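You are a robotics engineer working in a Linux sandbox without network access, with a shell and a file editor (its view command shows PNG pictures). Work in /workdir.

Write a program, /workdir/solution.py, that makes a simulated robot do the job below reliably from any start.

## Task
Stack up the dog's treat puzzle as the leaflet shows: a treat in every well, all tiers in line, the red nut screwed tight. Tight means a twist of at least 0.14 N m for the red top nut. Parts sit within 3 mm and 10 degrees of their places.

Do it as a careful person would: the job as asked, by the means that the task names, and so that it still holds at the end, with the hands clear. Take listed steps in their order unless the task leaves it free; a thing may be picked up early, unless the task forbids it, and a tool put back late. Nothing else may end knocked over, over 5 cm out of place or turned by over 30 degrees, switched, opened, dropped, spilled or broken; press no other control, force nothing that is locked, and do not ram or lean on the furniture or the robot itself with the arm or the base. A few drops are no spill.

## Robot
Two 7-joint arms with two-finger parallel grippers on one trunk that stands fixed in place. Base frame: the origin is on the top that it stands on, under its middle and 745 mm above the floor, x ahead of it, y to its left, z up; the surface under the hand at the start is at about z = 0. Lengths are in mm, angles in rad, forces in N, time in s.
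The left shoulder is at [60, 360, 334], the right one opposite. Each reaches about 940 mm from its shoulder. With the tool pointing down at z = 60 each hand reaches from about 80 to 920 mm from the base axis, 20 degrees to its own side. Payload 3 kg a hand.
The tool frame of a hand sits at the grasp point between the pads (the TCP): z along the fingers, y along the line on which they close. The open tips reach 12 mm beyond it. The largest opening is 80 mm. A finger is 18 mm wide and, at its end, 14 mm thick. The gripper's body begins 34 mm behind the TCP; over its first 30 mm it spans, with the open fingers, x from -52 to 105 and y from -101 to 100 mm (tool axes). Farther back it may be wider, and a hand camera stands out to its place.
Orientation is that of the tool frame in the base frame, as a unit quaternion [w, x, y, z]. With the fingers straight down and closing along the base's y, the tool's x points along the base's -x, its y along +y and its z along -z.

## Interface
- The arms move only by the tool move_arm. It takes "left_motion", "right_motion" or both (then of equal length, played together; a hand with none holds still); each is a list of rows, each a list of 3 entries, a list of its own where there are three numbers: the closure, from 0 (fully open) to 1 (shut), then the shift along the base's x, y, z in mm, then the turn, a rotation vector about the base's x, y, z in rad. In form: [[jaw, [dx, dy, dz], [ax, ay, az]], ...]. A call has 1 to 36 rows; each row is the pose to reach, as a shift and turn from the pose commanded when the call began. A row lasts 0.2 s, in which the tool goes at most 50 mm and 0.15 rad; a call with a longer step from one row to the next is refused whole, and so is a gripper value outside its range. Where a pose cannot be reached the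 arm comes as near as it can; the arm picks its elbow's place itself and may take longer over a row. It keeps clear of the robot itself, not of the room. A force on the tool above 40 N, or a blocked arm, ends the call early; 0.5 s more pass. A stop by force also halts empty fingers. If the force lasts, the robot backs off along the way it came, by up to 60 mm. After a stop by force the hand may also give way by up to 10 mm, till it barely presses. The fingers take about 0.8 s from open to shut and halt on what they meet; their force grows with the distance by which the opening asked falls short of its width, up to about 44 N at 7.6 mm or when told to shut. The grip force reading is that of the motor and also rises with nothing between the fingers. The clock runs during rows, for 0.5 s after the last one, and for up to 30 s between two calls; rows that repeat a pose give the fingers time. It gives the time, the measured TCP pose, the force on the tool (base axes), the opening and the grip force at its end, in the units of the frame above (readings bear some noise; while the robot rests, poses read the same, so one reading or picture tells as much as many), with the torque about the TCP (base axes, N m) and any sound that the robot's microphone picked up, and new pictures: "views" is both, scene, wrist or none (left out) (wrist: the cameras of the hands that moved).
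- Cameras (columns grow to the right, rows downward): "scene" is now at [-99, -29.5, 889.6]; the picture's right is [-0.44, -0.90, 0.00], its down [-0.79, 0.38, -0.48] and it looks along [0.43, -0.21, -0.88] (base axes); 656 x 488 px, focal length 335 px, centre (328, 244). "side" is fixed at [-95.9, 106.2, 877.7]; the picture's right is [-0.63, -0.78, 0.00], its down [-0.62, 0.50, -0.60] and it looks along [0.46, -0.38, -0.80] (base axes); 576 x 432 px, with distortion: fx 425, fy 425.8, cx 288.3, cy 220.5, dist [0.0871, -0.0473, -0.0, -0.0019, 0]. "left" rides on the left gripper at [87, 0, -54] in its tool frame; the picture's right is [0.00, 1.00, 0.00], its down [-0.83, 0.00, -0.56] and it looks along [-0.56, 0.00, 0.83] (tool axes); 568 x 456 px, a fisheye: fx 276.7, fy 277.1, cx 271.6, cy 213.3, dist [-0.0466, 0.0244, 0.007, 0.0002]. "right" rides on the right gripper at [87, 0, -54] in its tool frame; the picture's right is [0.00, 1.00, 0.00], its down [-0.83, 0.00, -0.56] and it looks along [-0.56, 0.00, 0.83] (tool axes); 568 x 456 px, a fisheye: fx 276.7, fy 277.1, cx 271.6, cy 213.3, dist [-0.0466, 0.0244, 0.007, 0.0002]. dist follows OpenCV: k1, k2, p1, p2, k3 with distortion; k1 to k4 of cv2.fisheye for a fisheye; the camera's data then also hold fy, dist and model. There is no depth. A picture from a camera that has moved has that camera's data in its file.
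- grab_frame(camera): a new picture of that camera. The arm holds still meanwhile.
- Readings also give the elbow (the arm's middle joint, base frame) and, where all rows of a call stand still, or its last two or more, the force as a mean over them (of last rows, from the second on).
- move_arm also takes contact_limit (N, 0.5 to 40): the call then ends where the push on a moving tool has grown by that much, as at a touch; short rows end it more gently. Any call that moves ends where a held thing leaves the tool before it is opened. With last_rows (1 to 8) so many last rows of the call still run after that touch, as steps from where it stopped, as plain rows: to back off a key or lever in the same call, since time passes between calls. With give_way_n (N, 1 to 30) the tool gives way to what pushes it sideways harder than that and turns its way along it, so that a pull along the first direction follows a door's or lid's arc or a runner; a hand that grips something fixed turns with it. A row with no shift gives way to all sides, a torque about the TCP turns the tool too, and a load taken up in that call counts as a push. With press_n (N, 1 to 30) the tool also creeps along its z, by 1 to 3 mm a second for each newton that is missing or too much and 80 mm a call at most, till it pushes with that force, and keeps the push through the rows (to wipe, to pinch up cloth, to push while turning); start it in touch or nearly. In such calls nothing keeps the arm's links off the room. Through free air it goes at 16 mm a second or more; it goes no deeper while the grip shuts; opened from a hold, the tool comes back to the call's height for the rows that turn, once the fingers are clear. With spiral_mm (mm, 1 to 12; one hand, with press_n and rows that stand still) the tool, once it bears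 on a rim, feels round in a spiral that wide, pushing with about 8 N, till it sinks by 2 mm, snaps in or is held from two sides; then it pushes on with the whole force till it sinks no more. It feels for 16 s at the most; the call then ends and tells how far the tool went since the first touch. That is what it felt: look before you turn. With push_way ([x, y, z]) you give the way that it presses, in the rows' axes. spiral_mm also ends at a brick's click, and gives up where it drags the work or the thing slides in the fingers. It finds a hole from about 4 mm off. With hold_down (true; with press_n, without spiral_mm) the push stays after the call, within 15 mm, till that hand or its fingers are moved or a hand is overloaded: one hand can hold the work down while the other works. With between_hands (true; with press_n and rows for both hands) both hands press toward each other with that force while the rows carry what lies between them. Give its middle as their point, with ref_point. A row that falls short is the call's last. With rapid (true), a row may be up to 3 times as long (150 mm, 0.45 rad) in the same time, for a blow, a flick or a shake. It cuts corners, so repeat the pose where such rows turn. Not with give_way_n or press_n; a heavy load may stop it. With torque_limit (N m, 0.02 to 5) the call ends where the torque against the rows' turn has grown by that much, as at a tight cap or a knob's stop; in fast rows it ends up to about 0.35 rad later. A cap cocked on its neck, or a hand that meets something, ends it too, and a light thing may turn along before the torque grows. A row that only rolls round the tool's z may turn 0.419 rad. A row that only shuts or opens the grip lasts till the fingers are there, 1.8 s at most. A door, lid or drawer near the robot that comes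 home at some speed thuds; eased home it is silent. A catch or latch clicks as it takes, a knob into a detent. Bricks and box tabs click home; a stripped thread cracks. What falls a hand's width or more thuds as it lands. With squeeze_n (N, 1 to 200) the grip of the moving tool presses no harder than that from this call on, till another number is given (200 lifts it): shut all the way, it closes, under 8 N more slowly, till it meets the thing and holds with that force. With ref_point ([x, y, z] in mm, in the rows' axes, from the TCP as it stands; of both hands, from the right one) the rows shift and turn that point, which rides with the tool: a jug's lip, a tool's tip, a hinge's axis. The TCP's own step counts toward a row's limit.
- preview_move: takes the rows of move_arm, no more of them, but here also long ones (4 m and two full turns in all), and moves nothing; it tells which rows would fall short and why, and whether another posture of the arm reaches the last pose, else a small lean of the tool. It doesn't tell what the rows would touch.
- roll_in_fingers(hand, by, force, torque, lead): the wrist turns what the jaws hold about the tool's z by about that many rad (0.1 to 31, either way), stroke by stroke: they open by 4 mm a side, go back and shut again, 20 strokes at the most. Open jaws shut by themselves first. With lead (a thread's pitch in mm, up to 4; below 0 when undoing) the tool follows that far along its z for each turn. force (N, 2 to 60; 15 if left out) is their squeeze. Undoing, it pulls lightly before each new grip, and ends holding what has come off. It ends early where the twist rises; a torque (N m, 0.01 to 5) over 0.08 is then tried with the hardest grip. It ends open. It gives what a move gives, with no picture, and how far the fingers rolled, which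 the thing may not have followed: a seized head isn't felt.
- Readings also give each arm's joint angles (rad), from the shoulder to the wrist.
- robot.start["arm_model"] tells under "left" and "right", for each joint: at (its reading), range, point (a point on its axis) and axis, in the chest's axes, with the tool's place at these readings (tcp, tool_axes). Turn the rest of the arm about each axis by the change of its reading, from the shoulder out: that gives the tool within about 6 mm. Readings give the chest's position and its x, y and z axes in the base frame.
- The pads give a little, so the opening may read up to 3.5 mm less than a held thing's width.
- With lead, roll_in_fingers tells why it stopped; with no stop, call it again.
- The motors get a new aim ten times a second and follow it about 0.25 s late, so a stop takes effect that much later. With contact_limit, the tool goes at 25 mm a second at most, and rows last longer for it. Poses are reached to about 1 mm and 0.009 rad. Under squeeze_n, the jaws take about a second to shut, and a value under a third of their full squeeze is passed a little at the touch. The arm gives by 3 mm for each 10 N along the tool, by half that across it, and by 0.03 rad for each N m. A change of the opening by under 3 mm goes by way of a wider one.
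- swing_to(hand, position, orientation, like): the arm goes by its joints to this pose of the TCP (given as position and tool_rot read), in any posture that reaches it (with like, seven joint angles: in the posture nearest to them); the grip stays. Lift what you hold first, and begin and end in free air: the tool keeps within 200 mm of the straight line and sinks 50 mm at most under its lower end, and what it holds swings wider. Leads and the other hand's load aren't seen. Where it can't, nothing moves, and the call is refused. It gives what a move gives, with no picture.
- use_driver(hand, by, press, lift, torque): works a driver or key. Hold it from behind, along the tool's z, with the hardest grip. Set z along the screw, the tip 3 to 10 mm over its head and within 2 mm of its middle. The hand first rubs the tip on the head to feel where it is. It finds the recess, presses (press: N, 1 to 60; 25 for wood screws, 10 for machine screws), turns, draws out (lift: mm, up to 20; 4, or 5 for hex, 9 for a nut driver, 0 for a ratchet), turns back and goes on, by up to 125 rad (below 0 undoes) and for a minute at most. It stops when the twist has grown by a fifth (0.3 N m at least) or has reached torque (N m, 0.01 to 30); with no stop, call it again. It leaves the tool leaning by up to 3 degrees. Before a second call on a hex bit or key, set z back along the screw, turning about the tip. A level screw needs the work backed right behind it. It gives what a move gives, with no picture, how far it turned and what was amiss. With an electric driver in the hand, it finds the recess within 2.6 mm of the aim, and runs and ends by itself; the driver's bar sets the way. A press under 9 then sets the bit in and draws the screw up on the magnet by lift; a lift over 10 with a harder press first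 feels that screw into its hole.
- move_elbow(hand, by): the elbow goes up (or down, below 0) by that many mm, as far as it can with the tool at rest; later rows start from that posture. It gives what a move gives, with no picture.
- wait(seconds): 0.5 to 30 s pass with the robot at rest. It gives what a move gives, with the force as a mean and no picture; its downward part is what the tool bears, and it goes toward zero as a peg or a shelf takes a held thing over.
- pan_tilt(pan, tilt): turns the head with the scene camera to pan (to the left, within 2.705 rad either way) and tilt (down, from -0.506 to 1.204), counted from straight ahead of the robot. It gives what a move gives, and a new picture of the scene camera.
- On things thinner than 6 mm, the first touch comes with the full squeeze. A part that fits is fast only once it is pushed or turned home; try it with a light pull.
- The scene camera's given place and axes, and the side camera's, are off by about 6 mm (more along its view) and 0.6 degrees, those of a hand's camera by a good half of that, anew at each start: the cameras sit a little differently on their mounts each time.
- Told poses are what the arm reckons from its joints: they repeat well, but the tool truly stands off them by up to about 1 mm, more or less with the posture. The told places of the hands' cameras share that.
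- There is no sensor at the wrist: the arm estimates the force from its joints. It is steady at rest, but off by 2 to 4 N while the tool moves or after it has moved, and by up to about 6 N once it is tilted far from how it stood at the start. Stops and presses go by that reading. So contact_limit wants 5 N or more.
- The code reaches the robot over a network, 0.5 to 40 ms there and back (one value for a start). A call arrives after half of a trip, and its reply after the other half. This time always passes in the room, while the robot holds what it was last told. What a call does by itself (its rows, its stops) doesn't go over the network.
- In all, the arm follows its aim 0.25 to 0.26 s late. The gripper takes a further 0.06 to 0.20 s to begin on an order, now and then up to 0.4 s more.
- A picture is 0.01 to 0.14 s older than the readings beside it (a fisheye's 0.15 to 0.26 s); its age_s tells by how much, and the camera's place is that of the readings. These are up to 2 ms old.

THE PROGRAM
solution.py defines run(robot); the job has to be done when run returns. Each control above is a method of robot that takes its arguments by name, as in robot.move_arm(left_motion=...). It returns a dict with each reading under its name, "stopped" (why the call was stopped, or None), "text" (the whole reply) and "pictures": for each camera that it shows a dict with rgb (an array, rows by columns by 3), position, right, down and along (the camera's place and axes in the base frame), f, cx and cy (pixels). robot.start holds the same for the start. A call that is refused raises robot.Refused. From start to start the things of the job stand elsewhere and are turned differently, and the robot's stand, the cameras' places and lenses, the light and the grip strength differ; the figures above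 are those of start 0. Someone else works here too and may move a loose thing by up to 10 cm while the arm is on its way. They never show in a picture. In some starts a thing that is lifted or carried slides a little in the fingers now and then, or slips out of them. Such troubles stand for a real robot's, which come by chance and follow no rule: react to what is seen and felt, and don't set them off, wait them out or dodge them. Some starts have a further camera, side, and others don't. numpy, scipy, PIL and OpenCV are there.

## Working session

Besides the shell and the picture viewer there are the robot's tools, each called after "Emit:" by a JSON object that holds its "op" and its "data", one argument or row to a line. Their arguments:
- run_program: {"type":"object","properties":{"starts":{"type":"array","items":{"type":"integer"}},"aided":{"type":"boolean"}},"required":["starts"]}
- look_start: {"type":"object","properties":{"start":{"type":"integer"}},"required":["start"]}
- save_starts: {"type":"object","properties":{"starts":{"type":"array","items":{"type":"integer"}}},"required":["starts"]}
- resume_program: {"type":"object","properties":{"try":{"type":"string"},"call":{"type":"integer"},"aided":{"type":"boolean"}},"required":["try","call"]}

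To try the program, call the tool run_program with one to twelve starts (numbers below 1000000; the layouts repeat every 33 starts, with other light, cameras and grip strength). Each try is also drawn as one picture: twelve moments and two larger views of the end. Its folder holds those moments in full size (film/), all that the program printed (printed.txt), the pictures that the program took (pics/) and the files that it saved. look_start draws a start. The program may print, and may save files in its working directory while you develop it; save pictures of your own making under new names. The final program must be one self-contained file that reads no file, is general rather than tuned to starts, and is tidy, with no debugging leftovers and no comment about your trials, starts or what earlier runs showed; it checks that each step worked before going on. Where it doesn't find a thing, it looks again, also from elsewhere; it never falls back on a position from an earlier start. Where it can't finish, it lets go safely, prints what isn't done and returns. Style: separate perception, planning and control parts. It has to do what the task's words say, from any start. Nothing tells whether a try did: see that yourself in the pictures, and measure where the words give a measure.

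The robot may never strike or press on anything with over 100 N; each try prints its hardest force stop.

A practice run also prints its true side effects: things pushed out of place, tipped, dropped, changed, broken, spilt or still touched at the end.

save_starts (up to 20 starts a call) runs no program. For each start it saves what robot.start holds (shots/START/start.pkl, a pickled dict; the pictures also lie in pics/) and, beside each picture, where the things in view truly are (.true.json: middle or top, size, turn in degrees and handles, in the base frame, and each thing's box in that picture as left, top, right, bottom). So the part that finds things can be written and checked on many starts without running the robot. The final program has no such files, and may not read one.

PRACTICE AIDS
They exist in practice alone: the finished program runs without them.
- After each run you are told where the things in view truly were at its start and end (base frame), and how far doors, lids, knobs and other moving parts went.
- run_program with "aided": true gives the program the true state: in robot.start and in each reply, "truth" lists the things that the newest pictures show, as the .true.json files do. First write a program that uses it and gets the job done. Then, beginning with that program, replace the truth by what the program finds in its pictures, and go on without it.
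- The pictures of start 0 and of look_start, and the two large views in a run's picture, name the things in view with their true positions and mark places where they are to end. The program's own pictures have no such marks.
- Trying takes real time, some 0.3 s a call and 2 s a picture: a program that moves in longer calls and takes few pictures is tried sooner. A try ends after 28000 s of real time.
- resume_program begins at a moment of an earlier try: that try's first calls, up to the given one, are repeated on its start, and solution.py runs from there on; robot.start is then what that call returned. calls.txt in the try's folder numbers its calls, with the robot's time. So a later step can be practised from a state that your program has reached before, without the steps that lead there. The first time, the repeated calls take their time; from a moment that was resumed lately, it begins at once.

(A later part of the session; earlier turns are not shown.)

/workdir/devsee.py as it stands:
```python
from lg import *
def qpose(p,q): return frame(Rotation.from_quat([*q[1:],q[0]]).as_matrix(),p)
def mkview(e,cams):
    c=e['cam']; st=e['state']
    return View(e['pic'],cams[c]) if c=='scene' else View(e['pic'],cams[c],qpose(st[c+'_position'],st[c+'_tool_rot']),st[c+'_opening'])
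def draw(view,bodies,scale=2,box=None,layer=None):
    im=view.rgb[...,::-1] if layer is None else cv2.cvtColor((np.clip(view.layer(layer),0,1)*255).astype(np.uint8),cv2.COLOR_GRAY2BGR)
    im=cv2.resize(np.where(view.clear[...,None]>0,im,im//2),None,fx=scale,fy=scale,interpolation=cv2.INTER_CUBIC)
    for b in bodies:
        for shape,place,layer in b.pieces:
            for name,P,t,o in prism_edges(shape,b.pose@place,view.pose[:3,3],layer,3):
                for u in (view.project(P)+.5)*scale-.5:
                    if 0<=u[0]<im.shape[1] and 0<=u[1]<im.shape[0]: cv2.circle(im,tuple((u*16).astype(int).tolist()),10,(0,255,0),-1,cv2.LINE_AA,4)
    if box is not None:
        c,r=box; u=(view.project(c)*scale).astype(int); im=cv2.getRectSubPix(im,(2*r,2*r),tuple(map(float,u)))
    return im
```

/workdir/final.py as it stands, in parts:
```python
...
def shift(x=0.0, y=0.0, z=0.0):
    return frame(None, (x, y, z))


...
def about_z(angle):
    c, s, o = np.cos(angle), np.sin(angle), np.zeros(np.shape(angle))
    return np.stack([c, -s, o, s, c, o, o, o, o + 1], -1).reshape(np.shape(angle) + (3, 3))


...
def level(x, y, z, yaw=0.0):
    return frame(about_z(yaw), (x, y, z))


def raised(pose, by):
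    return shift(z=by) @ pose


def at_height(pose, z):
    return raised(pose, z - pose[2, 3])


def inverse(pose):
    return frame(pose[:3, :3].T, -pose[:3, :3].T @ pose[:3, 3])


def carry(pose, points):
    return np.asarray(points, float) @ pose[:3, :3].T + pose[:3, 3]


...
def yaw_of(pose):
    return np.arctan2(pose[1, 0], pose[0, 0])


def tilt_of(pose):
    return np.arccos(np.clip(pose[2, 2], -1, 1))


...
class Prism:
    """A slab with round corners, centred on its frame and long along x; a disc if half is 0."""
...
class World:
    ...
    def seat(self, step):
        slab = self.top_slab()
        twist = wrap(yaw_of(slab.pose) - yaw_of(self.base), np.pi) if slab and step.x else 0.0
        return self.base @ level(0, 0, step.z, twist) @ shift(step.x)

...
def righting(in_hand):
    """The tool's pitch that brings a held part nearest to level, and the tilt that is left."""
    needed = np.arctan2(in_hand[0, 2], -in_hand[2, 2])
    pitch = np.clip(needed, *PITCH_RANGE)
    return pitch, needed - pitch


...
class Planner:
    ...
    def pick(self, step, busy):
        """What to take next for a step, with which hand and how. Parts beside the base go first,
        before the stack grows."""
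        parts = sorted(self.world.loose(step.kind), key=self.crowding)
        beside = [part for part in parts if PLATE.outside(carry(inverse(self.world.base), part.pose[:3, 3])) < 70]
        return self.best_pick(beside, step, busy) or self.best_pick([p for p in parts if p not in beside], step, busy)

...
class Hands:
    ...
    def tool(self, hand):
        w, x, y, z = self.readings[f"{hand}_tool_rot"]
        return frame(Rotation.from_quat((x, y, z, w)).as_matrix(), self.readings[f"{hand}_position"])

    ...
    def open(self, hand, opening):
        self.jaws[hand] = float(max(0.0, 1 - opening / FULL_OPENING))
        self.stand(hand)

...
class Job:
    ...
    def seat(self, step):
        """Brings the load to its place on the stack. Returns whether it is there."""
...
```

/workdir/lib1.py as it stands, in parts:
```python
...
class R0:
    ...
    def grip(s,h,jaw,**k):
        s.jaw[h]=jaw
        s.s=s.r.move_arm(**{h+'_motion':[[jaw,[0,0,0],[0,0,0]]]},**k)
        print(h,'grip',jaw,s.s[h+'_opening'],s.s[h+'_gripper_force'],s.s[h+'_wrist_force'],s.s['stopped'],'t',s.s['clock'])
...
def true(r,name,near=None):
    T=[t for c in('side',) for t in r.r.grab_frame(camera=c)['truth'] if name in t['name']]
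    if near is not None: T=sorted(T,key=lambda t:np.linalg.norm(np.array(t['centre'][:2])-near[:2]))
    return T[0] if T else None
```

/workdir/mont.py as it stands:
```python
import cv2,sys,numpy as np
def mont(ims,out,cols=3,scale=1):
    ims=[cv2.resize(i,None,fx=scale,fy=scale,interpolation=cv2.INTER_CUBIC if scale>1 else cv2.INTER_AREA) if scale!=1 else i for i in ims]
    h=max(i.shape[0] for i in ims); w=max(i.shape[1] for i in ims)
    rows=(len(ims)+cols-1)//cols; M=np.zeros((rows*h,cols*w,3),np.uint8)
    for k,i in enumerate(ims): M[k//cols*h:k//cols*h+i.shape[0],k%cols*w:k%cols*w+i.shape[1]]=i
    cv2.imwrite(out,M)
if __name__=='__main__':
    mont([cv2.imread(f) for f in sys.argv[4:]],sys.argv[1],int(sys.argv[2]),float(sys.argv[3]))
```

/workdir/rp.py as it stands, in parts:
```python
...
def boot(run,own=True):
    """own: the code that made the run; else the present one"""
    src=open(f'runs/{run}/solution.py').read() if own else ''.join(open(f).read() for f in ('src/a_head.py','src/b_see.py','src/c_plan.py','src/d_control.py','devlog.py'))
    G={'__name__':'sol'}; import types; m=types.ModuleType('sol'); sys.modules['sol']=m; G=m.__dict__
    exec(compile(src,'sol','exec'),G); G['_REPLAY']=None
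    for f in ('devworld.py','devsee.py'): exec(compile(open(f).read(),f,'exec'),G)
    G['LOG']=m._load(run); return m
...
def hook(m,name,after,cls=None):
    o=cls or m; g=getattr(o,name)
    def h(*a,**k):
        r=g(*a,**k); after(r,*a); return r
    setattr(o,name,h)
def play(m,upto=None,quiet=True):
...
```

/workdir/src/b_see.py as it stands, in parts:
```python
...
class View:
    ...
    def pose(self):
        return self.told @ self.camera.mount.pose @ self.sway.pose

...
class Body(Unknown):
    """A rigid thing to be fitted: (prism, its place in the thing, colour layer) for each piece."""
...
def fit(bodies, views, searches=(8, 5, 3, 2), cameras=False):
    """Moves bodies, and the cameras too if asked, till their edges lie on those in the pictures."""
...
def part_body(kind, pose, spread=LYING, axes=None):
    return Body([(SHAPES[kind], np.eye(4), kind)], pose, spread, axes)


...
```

Emit:
{"op": "run_program", "data": {
  "starts": [4,31,7,19],
  "aided": true
}}

```text
start 4: the program ran to its end; ended at 743 s after 417 calls; force stops 0; side effects: none; picture: runs/020_start4/film.png
truly, at the start (base frame, mm): teal puzzle tier middle [654.0, -460.0, 16.0], turned 27.0 degrees; orange puzzle tier middle [325.0, 11.0, 21.0], turned -37.0 degrees; purple puzzle tier middle [204.0, -55.0, 21.0], turned -141.0 degrees; yellow puzzle cover middle [552.0, -304.0, 17.0], turned -135.0 degrees; round dog treat middle [263.0, -354.0, 8.0], turned 90.0 degrees; round dog treat middle [166.0, -274.0, 8.0], turned 178.0 degrees; round dog treat middle [206.0, 80.0, 8.0], turned -4.0 degrees; round dog treat middle [378.0, -462.0, 8.0], turned -117.0 degrees; round dog treat middle [419.0, -186.0, 18.0], turned 114.0 degrees; round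 dog treat middle [537.0, -510.0, 18.0], turned -16.0 degrees; round dog treat middle [71.0, -170.0, 8.0], turned -38.0 degrees; round dog treat middle [500.0, -182.0, 18.0], turned -111.0 degrees; red top nut middle [386.0, -109.0, 21.0], turned 0.0 degrees; puzzle leaflet middle [629.0, -64.0, 133.0], turned -45.0 degrees; puzzle base middle [357.0, -265.0, 74.0], turned -45.0 degrees; white toy board middle [400.0, -223.0, 5.0], turned -45.0 degrees
truly, at the end (base frame, mm): teal puzzle tier middle [356.0, -265.0, 55.0], turned -46.0 degrees; orange puzzle tier middle [357.0, -266.0, 77.0], turned -45.0 degrees; purple puzzle tier middle [357.0, -265.0, 99.0], turned -45.0 degrees; yellow puzzle cover middle [357.0, -266.0, 117.0], turned 135.0 degrees; round dog treat middle [319.0, -228.0, 34.0], turned -103.0 degrees; round dog treat middle [394.0, -304.0, 99.0], turned -94.0 degrees; round dog treat middle [320.0, -230.0, 99.0], turned -20.0 degrees; round dog treat middle [393.0, -303.0, 77.0], turned -116.0 degrees; round dog treat middle [397.0, -303.0, 34.0], turned -66.0 degrees; round dog treat middle [319.0, -229.0, 78.0], turned 75.0 degrees; round dog treat middle [395.0, -304.0, 56.0], turned -100.0 degrees; round dog treat middle [321.0, -230.0, 56.0], turned 24.0 degrees; red top nut middle [357.0, -265.0, 136.0], turned 86.0 degrees
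32 t54 survey 13 parts; mounts [-0.5 2.4 -0.1] [1.5 -3.0 -4.7]
45 t79 take treat l [418.7 -185.7 17.1] tilt 0  
57 t93   seat treat True true off [2.2 1.4 0.5] tilt 0
67 t105 take treat l [205.2 80.0 7.2] tilt 0 REPLAN 
81 t124 take treat l [261.6 -353.5 7.5] tilt 0  
96 t141   seat treat True true off [0.0 -0.7 0.5] tilt 0
109 t158 take teal r [653.5 -461.2 17.4] tilt 8  
   !115 move_arm stopped in row 3 (right hand): it sank and bears again, or is held from two sides; the commanded pose is now t
120 t179   seat teal True true off [0.0 0.0 0.0] tilt 0 yaw -1
134 t196 take treat l [71.4 -170.2 7.0] tilt 0  
149 t211   seat treat True true off [1.4 -0.7 0.5] tilt 0
161 t227 take treat l [498.9 -181.3 16.8] tilt 0  
174 t242   seat treat True true off [-2.8 -0.7 0.5] tilt 0
187 t259 take orange l [324.1 12.3 21.1] tilt 0  
196 t271   seat orange True true off [0.7 -0.7 0.0] tilt 0 yaw 0
209 t287 take treat r [378.3 -461.9 7.4] tilt 0  
221 t297   seat treat True true off [-0.7 -1.4 0.5] tilt 0
233 t310 take treat r [537.1 -510.9 17.3] tilt 0  
245 t321   seat treat True true off [-0.7 -1.4 0.5] tilt 0
258 t337 take purple l [203.9 -55.5 21.2] tilt 0  
268 t350   seat purple True true off [0.0 0.0 0.0] tilt 0 yaw 0
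283 t369 take treat l [164.5 -275.5 6.7] tilt 0  RELAY
307 t398 take treat l [447.4 -174.4 17.0] tilt 0  
319 t412   seat treat True true off [0.7 -1.4 -0.5] tilt 0
351 t460 take treat l [127.4 19.0 7.0] tilt 0  
364 t471   seat treat True true off [-2.1 -1.4 0.5] tilt 0
377 t490 take yellow r [551.4 -304.7 17.6] tilt 0  
386 t501   seat yellow True true off [0.7 -0.7 0.0] tilt 0 yaw 0
399 t517 take red l [384.4 -108.4 21.5] tilt 0  
   !412 roll_in_fingers the twist at the wrist rose to the torque asked for
416 t740   seat red True true off [0.0 0.0 0.8] tilt 0
The puzzle is stacked and its nut is tight.
real 1976 s; cpu 35 calls 418

start 31: the program ran to its end; ended at 408 s after 294 calls; force stops 0; side effects: none; picture: runs/020_start31/film.png
truly, at the start (base frame, mm): teal puzzle tier middle [567.0, -510.0, 20.0], turned 170.0 degrees; orange puzzle tier middle [318.0, -71.0, 21.0], turned -135.0 degrees; purple puzzle tier middle [236.0, 20.0, 21.0], turned 180.0 degrees; yellow puzzle cover middle [575.0, -227.0, 17.0], turned -53.0 degrees; round dog treat middle [514.0, -281.0, 18.0], turned 5.0 degrees; round dog treat middle [380.0, -150.0, 18.0], turned -59.0 degrees; round dog treat middle [235.0, -355.0, 8.0], turned -68.0 degrees; round dog treat middle [388.0, -420.0, 18.0], turned -125.0 degrees; round dog treat middle [323.0, -384.0, 12.0], turned -46.0 degrees; round dog treat middle [563.0, -339.0, 18.0], turned -51.0 degrees; round dog treat middle [219.0, -182.0, 18.0], turned -119.0 degrees; round dog treat middle [493.0, -351.0, 18.0], turned 167.0 degrees; red top nut middle [418.0, -112.0, 21.0], turned -7.0 degrees; puzzle leaflet middle [629.0, -64.0, 133.0], turned -45.0 degrees; puzzle base middle [357.0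, -265.0, 74.0], turned -45.0 degrees; white toy board middle [400.0, -223.0, 5.0], turned -45.0 degrees
truly, at the end (base frame, mm): teal puzzle tier middle [357.0, -265.0, 55.0], turned 135.0 degrees; orange puzzle tier middle [357.0, -265.0, 77.0], turned -44.0 degrees; purple puzzle tier middle [357.0, -265.0, 99.0], turned -45.0 degrees; yellow puzzle cover middle [575.0, -227.0, 17.0], turned -53.0 degrees; round dog treat middle [396.0, -304.0, 78.0], turned 96.0 degrees; round dog treat middle [395.0, -303.0, 34.0], turned 105.0 degrees; round dog treat middle [320.0, -231.0, 78.0], turned -112.0 degrees; round dog treat middle [318.0, -229.0, 56.0], turned -80.0 degrees; round dog treat middle [323.0, -384.0, 12.0], turned -46.0 degrees; round dog treat middle [392.0, -302.0, 99.0], turned 113.0 degrees; round dog treat middle [393.0, -303.0, 56.0], turned 61.0 degrees; round dog treat middle [320.0, -226.0, 34.0], turned 152.0 degrees; red top nut middle [418.0, -112.0, 21.0], turned -7.0 degrees
33 t61 survey 13 parts; mounts [-0.2 0.1 -0.7] [1.4 -2.6 1.2]
45 t87 take treat l [381.8 -150.1 16.9] tilt 0  
58 t102   seat treat True true off [0.7 0.0 0.5] tilt 0
Trying again: the left arm finds no way to its goal
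76 t128 take treat l [493.6 -353.9 16.9] tilt 0  
90 t141   seat treat True true off [0.7 1.4 0.5] tilt 0
103 t157 take teal r [567.7 -509.6 20.9] tilt 8  
112 t171   seat teal True true off [0.0 0.0 0.0] tilt 0 yaw 0
126 t188 take treat l [219.0 -182.2 17.1] tilt 0  
140 t204   seat treat True true off [-0.7 -1.4 0.5] tilt 0
146 t214 take treat l [324.1 -383.4 12.0] tilt 90 REPLAN 
160 t235 take treat l [387.6 -420.6 17.2] tilt 0  
173 t247   seat treat True true off [0.0 -2.1 0.5] tilt 0
186 t260 take orange l [319.3 -71.4 21.8] tilt 0  
195 t273   seat orange True true off [0.0 0.0 0.0] tilt 0 yaw 1
207 t288 take treat l [515.0 -280.5 16.9] tilt 0  
219 t303   seat treat True true off [2.2 0.0 0.5] tilt 0
232 t320 take treat l [233.6 -356.0 7.0] tilt 0  
247 t336   seat treat True true off [-2.1 -1.4 0.5] tilt 0
259 t352 take purple l [236.1 19.2 21.8] tilt 0  
268 t368   seat purple True true off [0.0 0.0 0.0] tilt 0 yaw 0
281 t387 take treat r [563.5 -339.1 17.3] tilt 0  
293 t401   seat treat True true off [-2.1 -1.4 -0.5] tilt 0
Trying again: the treat cannot be gripped where it lies
Trying again: the treat cannot be gripped where it lies
Trying again: the treat cannot be gripped where it lies
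Trying again: the treat cannot be gripped where it lies
Trying again: the treat cannot be gripped where it lies
Trying again: the treat cannot be gripped where it lies
Trying again: the treat cannot be gripped where it lies
Trying again: the treat cannot be gripped where it lies
Trying again: the treat cannot be gripped where it lies
Trying again: the treat cannot be gripped where it lies
Trying again: the treat cannot be gripped where it lies
Giving up: the treat cannot be gripped where it lies
Not done: treat, yellow cover, red nut
real 1170 s; cpu 31 calls 295

start 7: the program ran to its end; ended at 503 s after 365 calls; force stops 0; side effects: none; picture: runs/020_start7/film.png
truly, at the start (base frame, mm): teal puzzle tier middle [670.0, -362.0, 21.0], turned 152.0 degrees; orange puzzle tier middle [318.0, -71.0, 21.0], turned -135.0 degrees; purple puzzle tier middle [172.0, -4.0, 19.0], turned 48.0 degrees; yellow puzzle cover middle [552.0, -304.0, 17.0], turned -135.0 degrees; round dog treat middle [294.0, 64.0, 18.0], turned -138.0 degrees; round dog treat middle [364.0, -141.0, 18.0], turned -67.0 degrees; round dog treat middle [382.0, -85.0, 18.0], turned -53.0 degrees; round dog treat middle [581.0, -385.0, 18.0], turned 38.0 degrees; round dog treat middle [215.0, -345.0, 8.0], turned 159.0 degrees; round dog treat middle [298.0, -327.0, 18.0], turned -133.0 degrees; round dog treat middle [129.0, -151.0, 18.0], turned -125.0 degrees; round dog treat middle [435.0, -518.0, 8.0], turned 101.0 degrees; red top nut middle [480.0, -190.0, 21.0], turned -68.0 degrees; puzzle leaflet middle [647.0, -79.0, 133.0], turned -43.0 degrees; white toy board middle [400.0, -223.0, 5.0], turned -45.0 degrees; puzzle base middle [357.0, -265.0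, 74.0], turned -45.0 degrees
truly, at the end (base frame, mm): teal puzzle tier middle [357.0, -266.0, 55.0], turned 136.0 degrees; orange puzzle tier middle [358.0, -265.0, 77.0], turned -45.0 degrees; purple puzzle tier middle [357.0, -266.0, 99.0], turned 135.0 degrees; yellow puzzle cover middle [552.0, -304.0, 17.0], turned -135.0 degrees; round dog treat middle [322.0, -230.0, 56.0], turned 162.0 degrees; round dog treat middle [398.0, -302.0, 34.0], turned 102.0 degrees; round dog treat middle [322.0, -228.0, 34.0], turned -22.0 degrees; round dog treat middle [395.0, -300.0, 78.0], turned -68.0 degrees; round dog treat middle [155.0, -291.0, 8.0], turned -170.0 degrees; round dog treat middle [397.0, -302.0, 56.0], turned -25.0 degrees; round dog treat middle [323.0, -229.0, 77.0], turned 8.0 degrees; round dog treat middle [393.0, -303.0, 100.0], turned 160.0 degrees; red top nut middle [480.0, -190.0, 21.0], turned -68.0 degrees
32 t60 survey 13 parts; mounts [-2.7 4.5 -2.6] [2.5 1.2 -5.7]
Trying again: the left arm finds no way to its goal
48 t91 take treat l [364.9 -139.0 17.3] tilt 0  
61 t106   seat treat True true off [2.2 2.8 0.5] tilt 0
71 t117 take treat l [298.7 -326.9 20.5] tilt 33 REPLAN 
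78 t123 take treat l [297.6 -328.8 22.0] tilt 22 REPLAN RELAY
92 t137 take treat l [297.9 -328.9 22.0] tilt 21  RELAY
116 t170 take treat l [381.9 -83.9 17.5] tilt 0  
128 t180   seat treat True true off [-2.1 1.4 0.5] tilt 0
141 t196 take teal r [670.0 -361.1 21.9] tilt 0  
150 t210   seat teal True true off [0.7 -0.7 0.0] tilt 0 yaw 1
164 t227 take treat l [207.4 -186.3 17.0] tilt 0  
178 t243   seat treat True true off [1.4 2.1 0.5] tilt 0
190 t257 take treat l [295.7 64.5 17.2] tilt 0  
203 t268   seat treat True true off [-3.5 0.0 0.5] tilt 0
216 t287 take orange l [317.8 -70.3 21.7] tilt 0  
   !222 move_arm stopped in row 3 (left hand): it sank and bears again, or is held from two sides; the commanded pose is now th
227 t309   seat orange True true off [0.7 0.7 0.0] tilt 0 yaw 0
240 t327 take treat r [581.7 -383.4 17.4] tilt 0  
252 t338   seat treat True true off [-1.4 2.1 0.5] tilt 0
266 t357 take treat l [129.7 -149.8 16.8] tilt 0  
280 t373   seat treat True true off [-3.5 1.4 0.5] tilt 0
293 t399 take purple l [173.7 -2.4 20.0] tilt 17  RELAY
314 t425 take purple l [361.3 -86.7 21.7] tilt 0  
323 t440   seat purple True true off [0.7 -0.7 0.0] tilt 0 yaw 0
336 t457 take treat r [435.1 -517.3 7.4] tilt 0  
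348 t467   seat treat True true off [-0.7 -1.4 0.5] tilt 0
358 t481 take treat l [215.4 -344.5 7.4] tilt 0 REPLAN 
Trying again: the treat cannot be gripped where it lies
Trying again: the treat cannot be gripped where it lies
Trying again: the treat cannot be gripped where it lies
Trying again: the treat cannot be gripped where it lies
Trying again: the treat cannot be gripped where it lies
Trying again: the treat cannot be gripped where it lies
Trying again: the treat cannot be gripped where it lies
Trying again: the treat cannot be gripped where it lies
Trying again: the treat cannot be gripped where it lies
Trying again: the treat cannot be gripped where it lies
Giving up: the treat cannot be gripped where it lies
Not done: treat, yellow cover, red nut
real 1403 s; cpu 52 calls 366

start 19: the program ran to its end; ended at 759 s after 416 calls; force stops 0; side effects: none; picture: runs/020_start19/film.png
truly, at the start (base frame, mm): teal puzzle tier middle [689.0, -355.0, 21.0], turned 147.0 degrees; orange puzzle tier middle [209.0, -315.0, 11.0], turned 149.0 degrees; purple puzzle tier middle [305.0, 38.0, 21.0], turned -157.0 degrees; yellow puzzle cover middle [552.0, -304.0, 17.0], turned -135.0 degrees; round dog treat middle [443.0, -76.0, 18.0], turned 51.0 degrees; round dog treat middle [586.0, -501.0, 8.0], turned 28.0 degrees; round dog treat middle [491.0, -109.0, 18.0], turned -59.0 degrees; round dog treat middle [409.0, -501.0, 8.0], turned -175.0 degrees; round dog treat middle [144.0, -5.0, 8.0], turned 0.0 degrees; round dog treat middle [274.0, -118.0, 18.0], turned -6.0 degrees; round dog treat middle [139.0, -86.0, 18.0], turned 94.0 degrees; round dog treat middle [422.0, -421.0, 18.0], turned 89.0 degrees; red top nut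 middle [527.0, -210.0, 21.0], turned -120.0 degrees; puzzle leaflet middle [658.0, -90.0, 133.0], turned -46.0 degrees; puzzle base middle [357.0, -265.0, 74.0], turned -45.0 degrees; white toy board middle [400.0, -223.0, 5.0], turned -45.0 degrees
truly, at the end (base frame, mm): teal puzzle tier middle [357.0, -265.0, 55.0], turned 134.0 degrees; orange puzzle tier middle [356.0, -265.0, 77.0], turned 135.0 degrees; purple puzzle tier middle [356.0, -265.0, 99.0], turned -45.0 degrees; yellow puzzle cover middle [356.0, -265.0, 117.0], turned 135.0 degrees; round dog treat middle [317.0, -228.0, 77.0], turned -174.0 degrees; round dog treat middle [394.0, -300.0, 99.0], turned -1.0 degrees; round dog treat middle [319.0, -229.0, 56.0], turned 46.0 degrees; round dog treat middle [319.0, -228.0, 99.0], turned -175.0 degrees; round dog treat middle [322.0, -229.0, 34.0], turned 14.0 degrees; round dog treat middle [394.0, -304.0, 34.0], turned 173.0 degrees; round dog treat middle [393.0, -304.0, 78.0], turned 137.0 degrees; round dog treat middle [392.0, -303.0, 56.0], turned 103.0 degrees; red top nut middle [357.0, -265.0, 136.0], turned -36.0 degrees
32 t53 survey 13 parts; mounts [0.2 -2.2 -8.8] [-0.5 -0.8 -2.6]
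45 t82 take treat l [273.5 -117.7 17.3] tilt 0  
59 t97   seat treat True true off [0.7 -1.4 0.5] tilt 0
72 t114 take treat l [143.1 -6.0 7.2] tilt 0  
85 t126   seat treat True true off [-3.5 1.4 0.5] tilt 0
98 t143 take teal r [688.6 -355.7 21.5] tilt 0  
107 t158   seat teal True true off [0.0 0.0 0.0] tilt 0 yaw -1
119 t174 take treat r [423.0 -421.1 16.9] tilt 0  
131 t184   seat treat True true off [-0.7 -1.4 0.5] tilt 0
144 t200 take treat l [489.9 -108.3 17.5] tilt 0  
157 t216   seat treat True true off [-1.4 -2.1 0.5] tilt 0
Trying again: the left arm finds no way to its goal
Trying again: the left arm finds no way to its goal
192 t286 take orange r [242.5 -377.3 12.3] tilt 0  RELAY
219 t318 take orange l [220.9 -146.7 21.9] tilt 0  
229 t333   seat orange True true off [0.7 -0.7 0.0] tilt 0 yaw 0
243 t352 take treat l [137.5 -86.2 17.4] tilt 0  
258 t369   seat treat True true off [0.0 -2.1 0.5] tilt 0
266 t381 take treat l [442.8 -75.3 17.2] tilt 0 REPLAN 
278 t392 take treat l [372.0 -89.0 17.3] tilt 0  
291 t407   seat treat True true off [0.7 -1.4 0.5] tilt 0
304 t424 take purple l [302.6 37.4 21.9] tilt 0  
313 t440   seat purple True true off [0.0 0.0 0.0] tilt 0 yaw 0
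326 t457 take treat r [586.4 -501.3 7.3] tilt 0  
338 t468   seat treat True true off [-2.1 1.4 0.5] tilt 0
350 t482 take treat r [409.4 -500.7 7.4] tilt 0  
363 t493   seat treat True true off [0.0 -0.7 -0.5] tilt 0
375 t505 take yellow r [552.2 -304.1 17.4] tilt 0  
384 t516   seat yellow True true off [0.0 0.0 0.0] tilt 0 yaw 0
397 t533 take red l [525.4 -209.7 21.9] tilt 0  
   !411 roll_in_fingers the twist at the wrist rose to the torque asked for
415 t756   seat red True true off [0.0 0.0 0.8] tilt 0
The puzzle is stacked and its nut is tight.
real 1994 s; cpu 44 calls 417
```

```bash
cd /workdir; ls -la runs/020*/log.pkl; cat > d1.py <<'E'
from rp import *
run=sys.argv[1]; m=boot(run,len(sys.argv)<3); ims=[]; S={}
f=lambda v:'['+' '.join(f'{x:4.1f}' for x in v)+']'
def near(p,name='treat'):
    T=[t for t in m.R.truth if name in t['name']]; return np.array(min(T,key=lambda t:np.linalg.norm(t['centre']-p))['centre'],float)
def took(r,j,pick):
    if r and pick.part.kind=='treat':
        L=j.world.load; S['kin']=L.in_hand[:3,3].copy(); S['ref']=L.looks[:3,3].copy(); R=pick.grip.tool[:3,:3]; S['pitch']=np.degrees(m.righting(L.in_hand)[0])
        Y=m.about_z(m.yaw_of(pick.grip.tool)); S['perr']=(pick.part.pose[:3,3]-near(pick.part.pose[:3,3]))@Y; S['carry']=[]
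def held(r,part,view,before):
    if part.kind=='treat' and 'carry' in S: S['carry'].append(np.nan if r is None else r[0,3])
def go(r,j,pose,seated):
    T=j.hands.tool(j.busy); S['T']=T; S['seat']=pose
def load(r,j): S['load']=j.world.load
def well(r,world,view,seat):
    Y=m.about_z(m.yaw_of(S['T'])); b=[t for t in m.R.truth if t['name']=='puzzle base'][0]; B=m.level(*b['centre'][:2],10,np.radians(b['yaw']))
    w=min([m.carry(B,(s*53,0,seat[2,3]-10)) for s in (1,-1)],key=lambda p:np.linalg.norm(p-seat[:3,3])); t=near(seat[:3,3])
    aim=(S['T']@S['load'].in_hand)[:3,3]-S['seat'][:3,3]
    print(m.JOB.busy[0],f"p{S['pitch']:3.0f} pickerr",f(S['perr'][:2]),'ref-kin %4.1f'%(S['ref'][0]-S['kin'][0]),'carry',f(np.array(S['carry'])-S['ref'][0]),'aim',f((aim@Y)[:2]),'seaterr',f(((S['seat'][:3,3]-w)@Y)[:2]),'true',f(((t-w)@Y)[:2]),'seen',None if r is None else f(((r-seat)[:3,3]@Y)[:2]),'slid'*S['load'].slid)
    ims.append(m.draw(view,[m.Body([(m.Prism(0,12,.01),m.shift(z=7.5),'light'),(m.Prism(0,18,.01),m.inverse(seat if r is None else r)@seat@m.shift(z=10.5),'light')],seat if r is None else r,m.LYING)],3,(seat[:3,3]+(0,0,9),110)))
hook(m,'fit_held',held); hook(m,'take',took,m.Job); hook(m,'fit_treat_in_well',well); hook(m,'let_go',go,m.Job); hook(m,'look_with_load',load,m.Job)
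play(m,None); mont(ims,f'v/{run}.png',8,1)
E
export OMP_NUM_THREADS=1; (python3 d1.py 020_start4; python3 d1.py 020_start7) > p0.txt 2>&1 & (python3 d1.py 020_start31; python3 d1.py 020_start19) > p1.txt 2>&1; wait; cat p0.txt p1.txt; python3 mont.py v/a.png 1 1 v/020_start{4,7,31,19}.png
```

```text
-rw-r--r-- 1 agent agent 1627593 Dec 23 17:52 runs/020_start19/log.pkl
-rw-r--r-- 1 agent agent 1149997 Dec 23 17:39 runs/020_start31/log.pkl
-rw-r--r-- 1 agent agent 1621589 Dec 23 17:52 runs/020_start4/log.pkl
-rw-r--r-- 1 agent agent 1425658 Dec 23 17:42 runs/020_start7/log.pkl
l p  0 pickerr [81.3  3.7] ref-kin  0.6 carry [-2.6 -2.9] aim [ 0.6  0.5] seaterr [-0.4 -0.8] true [ 2.5 -0.5] seen [ 1.9 -0.5] slid
l p 15 pickerr [24.3  0.2] ref-kin -0.6 carry [ 0.1  0.1] aim [-0.3  1.0] seaterr [ 0.2 -1.2] true [-0.5 -0.5] seen [-1.2  0.1] 
l p  0 pickerr [ 0.0 -0.5] ref-kin -0.7 carry [-2.3 -2.4] aim [ 0.3 -0.2] seaterr [-1.5 -1.8] true [ 0.6 -1.5] seen [ 1.2 -0.6] slid
l p  0 pickerr [ 1.1  0.3] ref-kin  0.0 carry [-3.1  nan] aim [-0.3 -0.6] seaterr [ 0.7 -0.7] true [ 2.8 -0.7] seen [ 1.3 -1.5] slid
r p 15 pickerr [22.7  1.0] ref-kin -2.6 carry [-0.4  0.9] aim [ 0.4  0.2] seaterr [ 0.9  0.9] true [ 1.6  0.1] seen [ 0.3  0.4] 
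r p 15 pickerr [22.4  0.7] ref-kin -2.3 carry [ 0.5  1.4] aim [-0.8  0.3] seaterr [ 1.8 -0.4] true [ 1.6 -0.1] seen [-0.2 -0.1] 
l p  0 pickerr [ 1.6  0.4] ref-kin -1.2 carry [-3.4 -2.5] aim [-0.2  0.8] seaterr [ 0.1 -2.5] true [ 0.7 -1.4] seen [ 0.7 -0.6] slid
l p-15 pickerr [-23.3 -0.8] ref-kin -0.5 carry [-0.8 -0.0] aim [ 0.9 -0.1] seaterr [ 0.9 -2.1] true [ 2.1 -1.4] seen [ 1.1 -1.2] 
l p  0 pickerr [30.5 47.7] ref-kin  0.0 carry [-0.3  1.0] aim [ 0.9  0.1] seaterr [ 1.6  0.9] true [ 3.5  0.4] seen [ 3.0  0.5] 
l p  0 pickerr [-0.2 -0.0] ref-kin -1.3 carry [ 0.8  0.9] aim [ 0.3  0.5] seaterr [ 1.8  0.5] true [ 2.5  0.2] seen [ 1.7  1.0] 
l p  0 pickerr [-78.4 35.3] ref-kin -0.3 carry [-0.5  0.6] aim [-0.2  0.0] seaterr [ 1.8  0.4] true [ 2.5  0.4] seen [ 1.2  0.6] 
l p  0 pickerr [ 1.8  0.1] ref-kin -0.9 carry [-3.2  nan] aim [-0.3  0.2] seaterr [ 1.7 -0.2] true [ 3.5 -0.0] seen [ 0.8  0.8] slid
r p  0 pickerr [-0.9 -0.2] ref-kin -1.7 carry [-0.1  0.9] aim [-0.3  0.1] seaterr [ 0.7 -0.9] true [ 2.3 -1.2] seen [ 1.3 -0.1] 
l p  0 pickerr [-0.7 -0.2] ref-kin -0.5 carry [-1.5 -0.4] aim [ 0.4  0.3] seaterr [ 1.8  0.7] true [ 3.5  1.4] seen [ 1.5  1.2] 
r p  0 pickerr [-1.0  0.5] ref-kin -1.8 carry [-0.9  0.1] aim [-0.2 -0.5] seaterr [ 0.4 -0.7] true [ 0.9 -1.3] seen [-0.4 -1.0] 
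l p  0 pickerr [-2.0 -0.4] ref-kin -2.6 carry [ 1.6  2.4] aim [-0.2  0.3] seaterr [ 0.6 -0.8] true [ 0.5 -0.5] seen [ 0.0 -0.3] slid
l p-15 pickerr [-14.9 69.4] ref-kin -1.1 carry [-0.4 -0.4] aim [-0.2  0.9] seaterr [-0.8 -1.0] true [ 1.6 -0.1] seen [ 1.4  0.5] 
l p  0 pickerr [-1.0  0.2] ref-kin -3.3 carry [ 2.2  2.4] aim [-0.3 -0.1] seaterr [ 0.1 -0.7] true [-1.5 -0.5] seen [-1.8 -0.7] slid
l p 15 pickerr [64.0 37.7] ref-kin -2.9 carry [-0.3  0.4] aim [-0.2  0.1] seaterr [-0.3 -1.4] true [-1.1 -1.8] seen [-1.3 -0.5] 
l p  0 pickerr [-7.4 -75.3] ref-kin -2.4 carry [ 1.4  1.0] aim [-0.3 -0.1] seaterr [ 0.8 -0.2] true [ 2.2 -0.0] seen [ 0.6 -0.5] 
l p-15 pickerr [-23.4 -0.0] ref-kin -1.2 carry [-0.5  nan] aim [-0.4 -0.0] seaterr [ 1.7 -1.8] true [ 2.1 -1.5] seen [ 1.1 -0.6] 
r p  0 pickerr [ 0.2  1.0] ref-kin -1.6 carry [-2.1 -1.7] aim [-0.0  0.3] seaterr [-0.5 -0.4] true [ 2.4  0.9] seen [ 0.7 -0.1] slid
l p  0 pickerr [ 0.5 -0.3] ref-kin -1.9 carry [-0.4 -0.5] aim [-0.2  0.1] seaterr [ 0.3 -0.5] true [-0.5 -1.5] seen [-0.8 -0.9] 
l p  0 pickerr [-36.4 71.3] ref-kin -0.3 carry [-1.9 -2.1] aim [ 0.2  0.6] seaterr [ 1.3 -1.4] true [ 3.7 -0.5] seen [ 1.9 -0.4] slid
r p 15 pickerr [27.8 -76.2] ref-kin -2.6 carry [ 0.4  1.1] aim [ 0.3  0.2] seaterr [ 0.2  1.4] true [ 1.3  0.9] seen [-0.1  0.1] 
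l p  0 pickerr [-24.5 51.4] ref-kin -1.8 carry [-0.1  nan] aim [ 0.3 -0.3] seaterr [ 1.6 -0.9] true [ 1.4 -2.1] seen [ 0.3 -1.5] 
l p  0 pickerr [ 0.2  0.5] ref-kin -0.5 carry [-0.1 -1.0] aim [ 0.4 -0.2] seaterr [ 0.4 -1.3] true [ 0.0 -2.1] seen [ 0.1 -1.9] 
l p  0 pickerr [ 2.0 -1.0] ref-kin -3.0 carry [ 0.1  1.0] aim [-0.3  0.5] seaterr [ 1.0 -1.9] true [-0.8 -1.4] seen [-1.4 -1.0] 
r p  0 pickerr [-1.2  0.6] ref-kin -1.2 carry [-1.7 -1.3] aim [-0.0 -0.2] seaterr [-0.5 -0.3] true [ 2.5 -0.2] seen [ 1.6 -0.3] slid
r p 15 pickerr [21.6 -0.3] ref-kin -2.1 carry [-0.6  0.1] aim [-0.5  0.1] seaterr [-0.4  0.9] true [ 0.5  0.5] seen [ 0.2 -0.1] 
```

View /workdir/v/a.png

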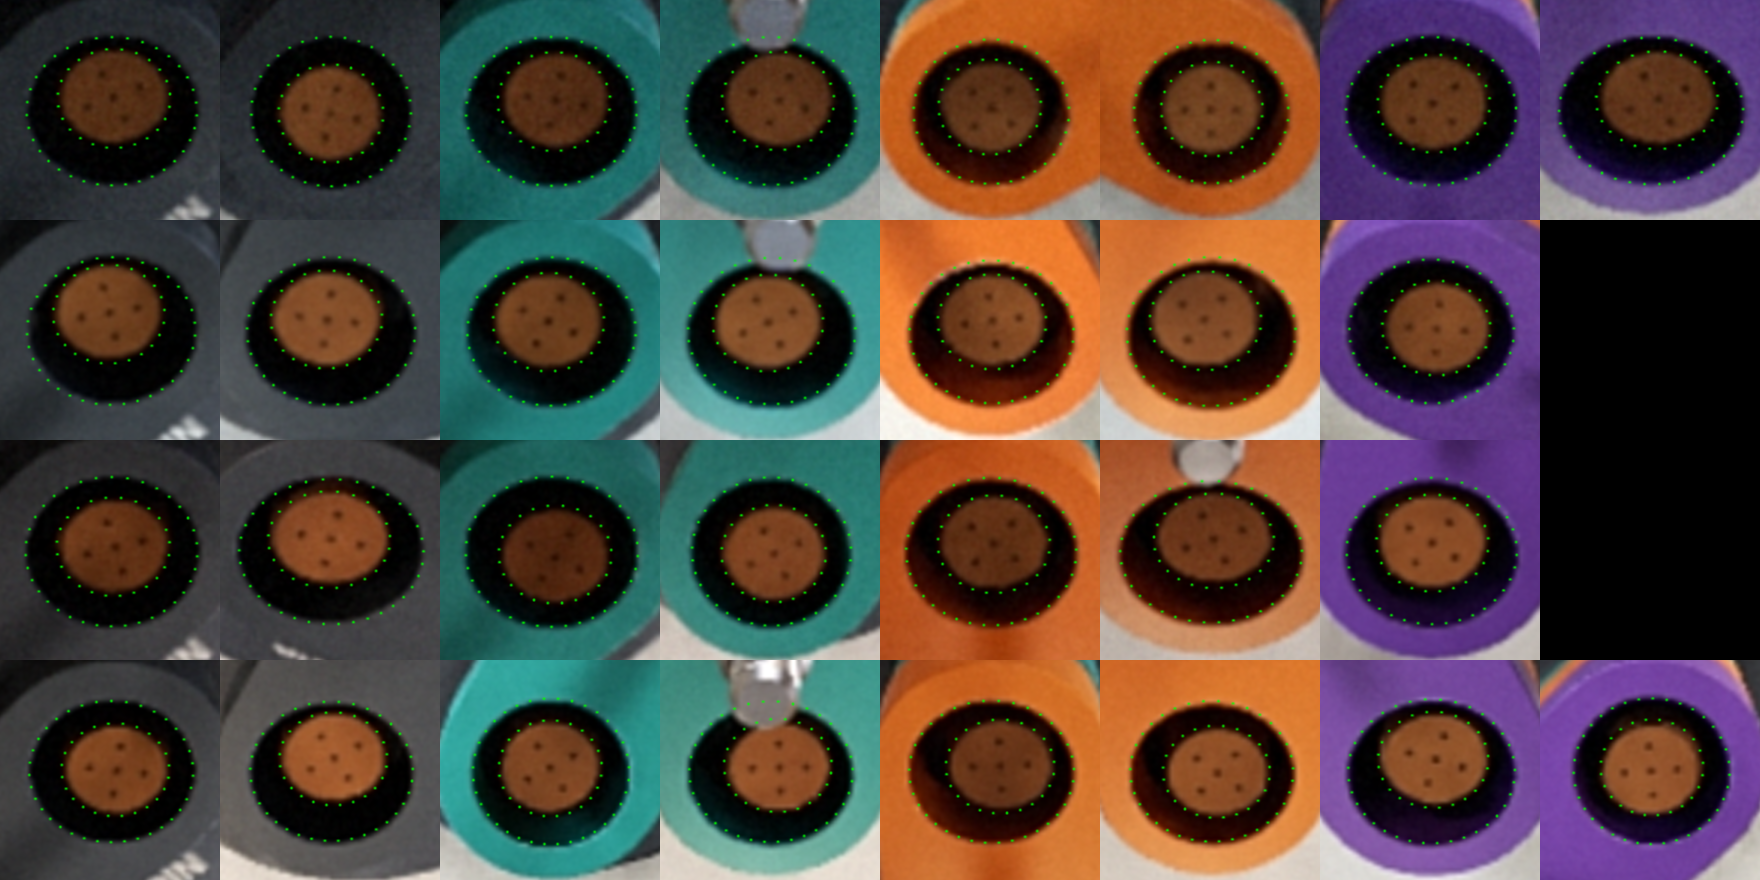

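```bash
cd /workdir; cat > d3.py <<'E'
from rp import *
run=sys.argv[1]; m=boot(run,len(sys.argv)<3); ims=[]
def held(r,part,view,before):
    if part.kind=='treat':
        im=m.draw(view,[m.part_body('treat',view.tool@(before if r is None else r))],3,(m.carry(view.tool,(0,0,12)),125)); im=(255*(im/255)**.7).astype(np.uint8)
        m.cv2.putText(im,f'{len(m.R.log)-1} '+('None' if r is None else f'{r[0,3]:.1f} z{r[2,3]:.1f}')+f' o{view.opening}',(2,14),0,.5,(0,255,255)); ims.append(im)
hook(m,'fit_held',held)
play(m,270); mont(ims,f'v/a.png',6,1)
E
OMP_NUM_THREADS=1 python3 d3.py 020_start4
```

```text
-- end of log
```

View /workdir/v/a.png

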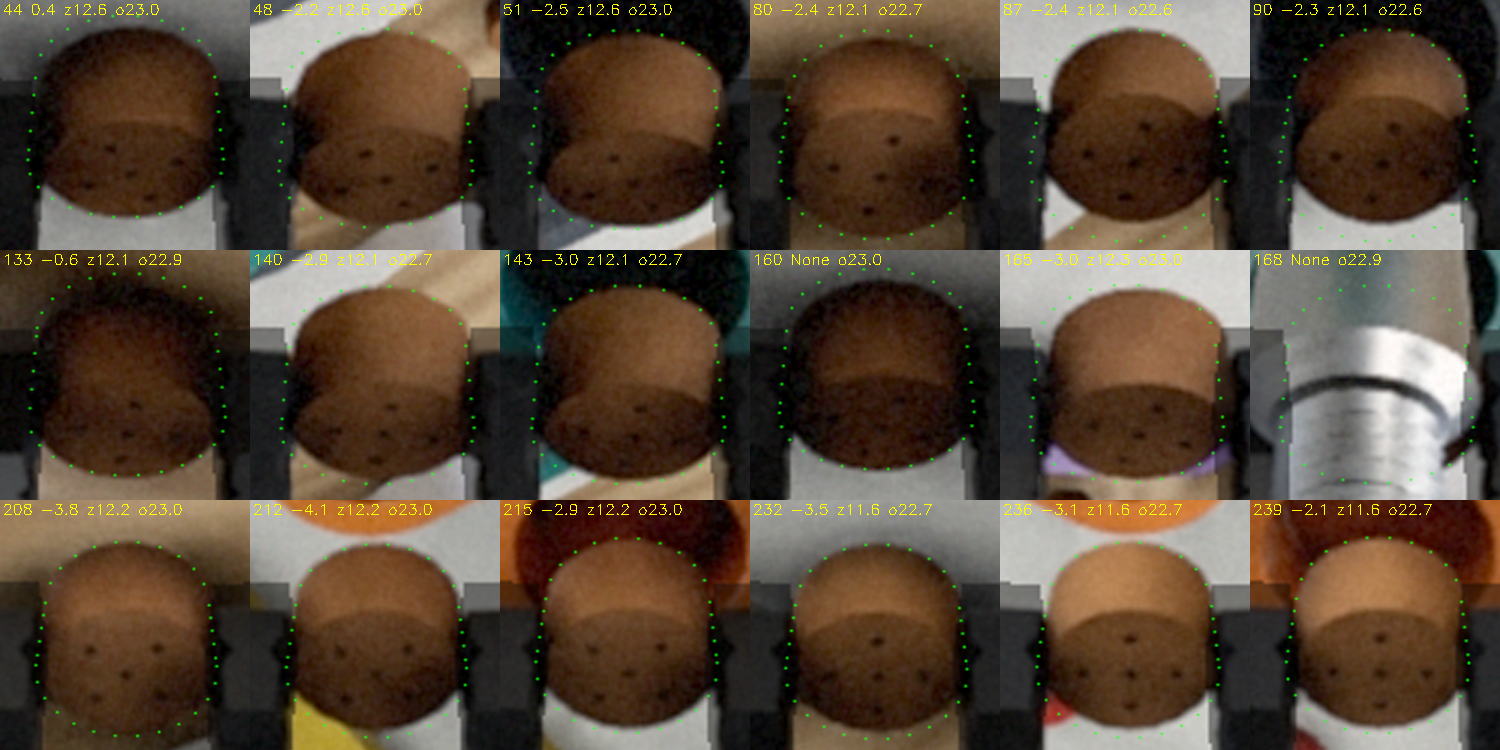

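```bash
cd /workdir; cat > t_treat.py <<'E'
from rp import *
import pickle
V=[]
for run in sys.argv[1:]:
    m=boot(run)
    def pin(r,part,views):
        if part.kind=='treat' and len(views)==2 and m.tilt_of(part.pose)<.01: V.append((m,part.pose.copy(),list(views)))
    hook(m,'pinpoint',pin); play(m,260)
print(len(V))
for H in (13,14,15):
    row=[]
    for R in (11,11.25,11.5,11.75,12):
        q=[]
        for m,pose,views in V:
            b=m.Body([(m.Prism(0,R,H),np.eye(4),'treat')],pose,(5,5,2,.001,.001,.001)); m.fit([b],views,(3,2,2,2)); q.append((b.quality,b.pose[2,3]-H/2-(10 if pose[2,3]>13 else 0)))
        q=np.array(q); row.append(f'{q[:,0].mean():.3f} z{q[:,1].mean():5.2f}~{q[:,1].std():.2f}')
    print(H,' | '.join(row))
E
OMP_NUM_THREADS=1 python3 t_treat.py 020_start4 020_start19 020_start7; python3 -c "
import json;T=json.load(open('shots/4/pics/000_scene.true.json'));print([t for t in (T if isinstance(T,list) else T['things']) if 'treat' in t['name']][:2])"
```

```text
-- end of log
-- end of log
-- end of log
17
13 0.662 z 3.95~0.79 | 0.771 z 3.48~0.69 | 0.826 z 2.81~0.64 | 0.834 z 1.94~0.70 | 0.798 z 0.92~0.67
14 0.692 z 2.84~0.68 | 0.757 z 2.16~0.65 | 0.778 z 1.51~0.68 | 0.774 z 0.68~0.70 | 0.743 z-0.29~0.66
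15 0.666 z 1.54~0.73 | 0.702 z 0.88~0.68 | 0.712 z 0.31~0.67 | 0.716 z-0.43~0.71 | 0.698 z-1.39~0.66
[{'name': 'round dog treat', 'centre': [263.0, -354.0, 8.0], 'size': [24.0, 23.0, 15.0], 'yaw': 90.0, 'tilt': 0, 'foot_top_z': [0.0, 15.0], 'box': [352, 240, 359, 247]}, {'name': 'round dog treat', 'centre': [166.0, -274.0, 8.0], 'size': [24.0, 23.0, 15.0], 'yaw': 178.0, 'tilt': 0, 'foot_top_z': [0.0, 15.0], 'box': [348, 269, 355, 277]}]
```

```bash
cd /workdir; cat > t_treat.py <<'E'
from rp import *
import pickle
V=[];W=[];St={}
for run in sys.argv[1:]:
    m=boot(run)
    def pin(r,part,views):
        if part.kind=='treat' and len(views)==2 and m.tilt_of(part.pose)<.01: V.append((m,m.at_height(part.pose,17.5 if part.pose[2,3]>13 else 7.5),list(views)))
    def ld(r,load,view):
        if load.part.kind=='treat' and St.get('l') is not load:
            St['l']=load; k=St['k']; W.append((m,view.tool@k,view))
    def tk(r,j,pick):
        if r: St['k']=j.world.load.in_hand.copy()
    hook(m,'pinpoint',pin); hook(m,'follow_load',ld); hook(m,'take',tk,m.Job); play(m,260)
print(len(V),len(W))
def score(p,show=False):
    q=[];w=[]
    for m,pose,views in V:
        S=m.Prism(0,p[0],p[5],bevels=((p[1],p[2]),(p[3],p[4])))
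        b=m.Body([(S,np.eye(4),'treat')],m.raised(pose,(p[5]-15)/2),(5,5,.15,.001,.001,.001)); m.fit([b],views,(3,2,2)); q.append(b.quality)
    for m,pose,view in W:
        S=m.Prism(0,p[0],p[5],bevels=((p[1],p[2]),(p[3],p[4])))
        b=m.Body([(S,np.eye(4),'treat')],m.raised(pose,(p[5]-15)/2),(5,1,.1,.001,.001,.001),view.tool[:3,:3]); m.fit([b],[view],(6,4,3,2)); w.append((b.quality,(m.inverse(view.tool)@b.pose-m.inverse(view.tool)@pose)[0,3]))
    w=np.array(w)
    if show: print(np.round(p,2).tolist(),round(np.mean(q),3),round(w[:,0].mean(),3),w[:,1],flush=True)
    return np.mean(q)+w[:,0].mean()
p=np.array([11.6,1,1,1,1,15.]); best=score(p,1)
for step in (.8,.8,.4,.4,.2):
    for i in range(6):
        for s in (1,-1):
            c=p.copy(); c[i]+=s*step*(.3 if i==0 else 1)
            if c.min()<.01: continue
            v=score(c)
            if v>best: best,p=v,c; break
    score(p,1)
E
OMP_NUM_THREADS=1 timeout 550 python3 t_treat.py 020_start4 020_start19 020_start7
```

```text
-- end of log
-- end of log
-- end of log
17 17
[11.6, 1.0, 1.0, 1.0, 1.0, 15.0] 0.749 0.761 [-1.9  0.5 -2.1 -2.6 -1.7 -0.5 -2.  -1.9 -1.  -1.7 -1.2  0.9  1.3  0.7  0.3 -2.9 -0.5]
[11.84, 1.8, 1.0, 1.0, 1.8, 15.0] 0.808 0.831 [-2.   0.2 -2.3 -2.9 -2.  -0.7 -2.1 -2.1 -1.4 -1.9 -1.3  0.8  0.9  0.6  0.1 -3.1 -0.7]
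[11.84, 1.0, 1.0, 1.0, 1.8, 15.0] 0.808 0.832 [-2.   0.2 -2.3 -2.9 -2.  -0.7 -2.1 -2.1 -1.4 -1.9 -1.3  0.8  0.9  0.6  0.1 -3.1 -0.7]
[11.96, 1.0, 1.4, 1.0, 1.8, 15.0] 0.83 0.843 [-1.9  0.3 -2.3 -2.8 -1.8 -0.6 -2.1 -2.1 -1.3 -1.8 -1.2  0.8  1.   0.7  0.1 -3.  -0.6]
[11.96, 1.0, 1.4, 1.0, 1.8, 15.0] 0.83 0.843 [-1.9  0.3 -2.3 -2.8 -1.8 -0.6 -2.1 -2.1 -1.3 -1.8 -1.2  0.8  1.   0.7  0.1 -3.  -0.6]
[11.96, 1.0, 1.4, 1.0, 1.8, 15.0] 0.83 0.843 [-1.9  0.3 -2.3 -2.8 -1.8 -0.6 -2.1 -2.1 -1.3 -1.8 -1.2  0.8  1.   0.7  0.1 -3.  -0.6]
```

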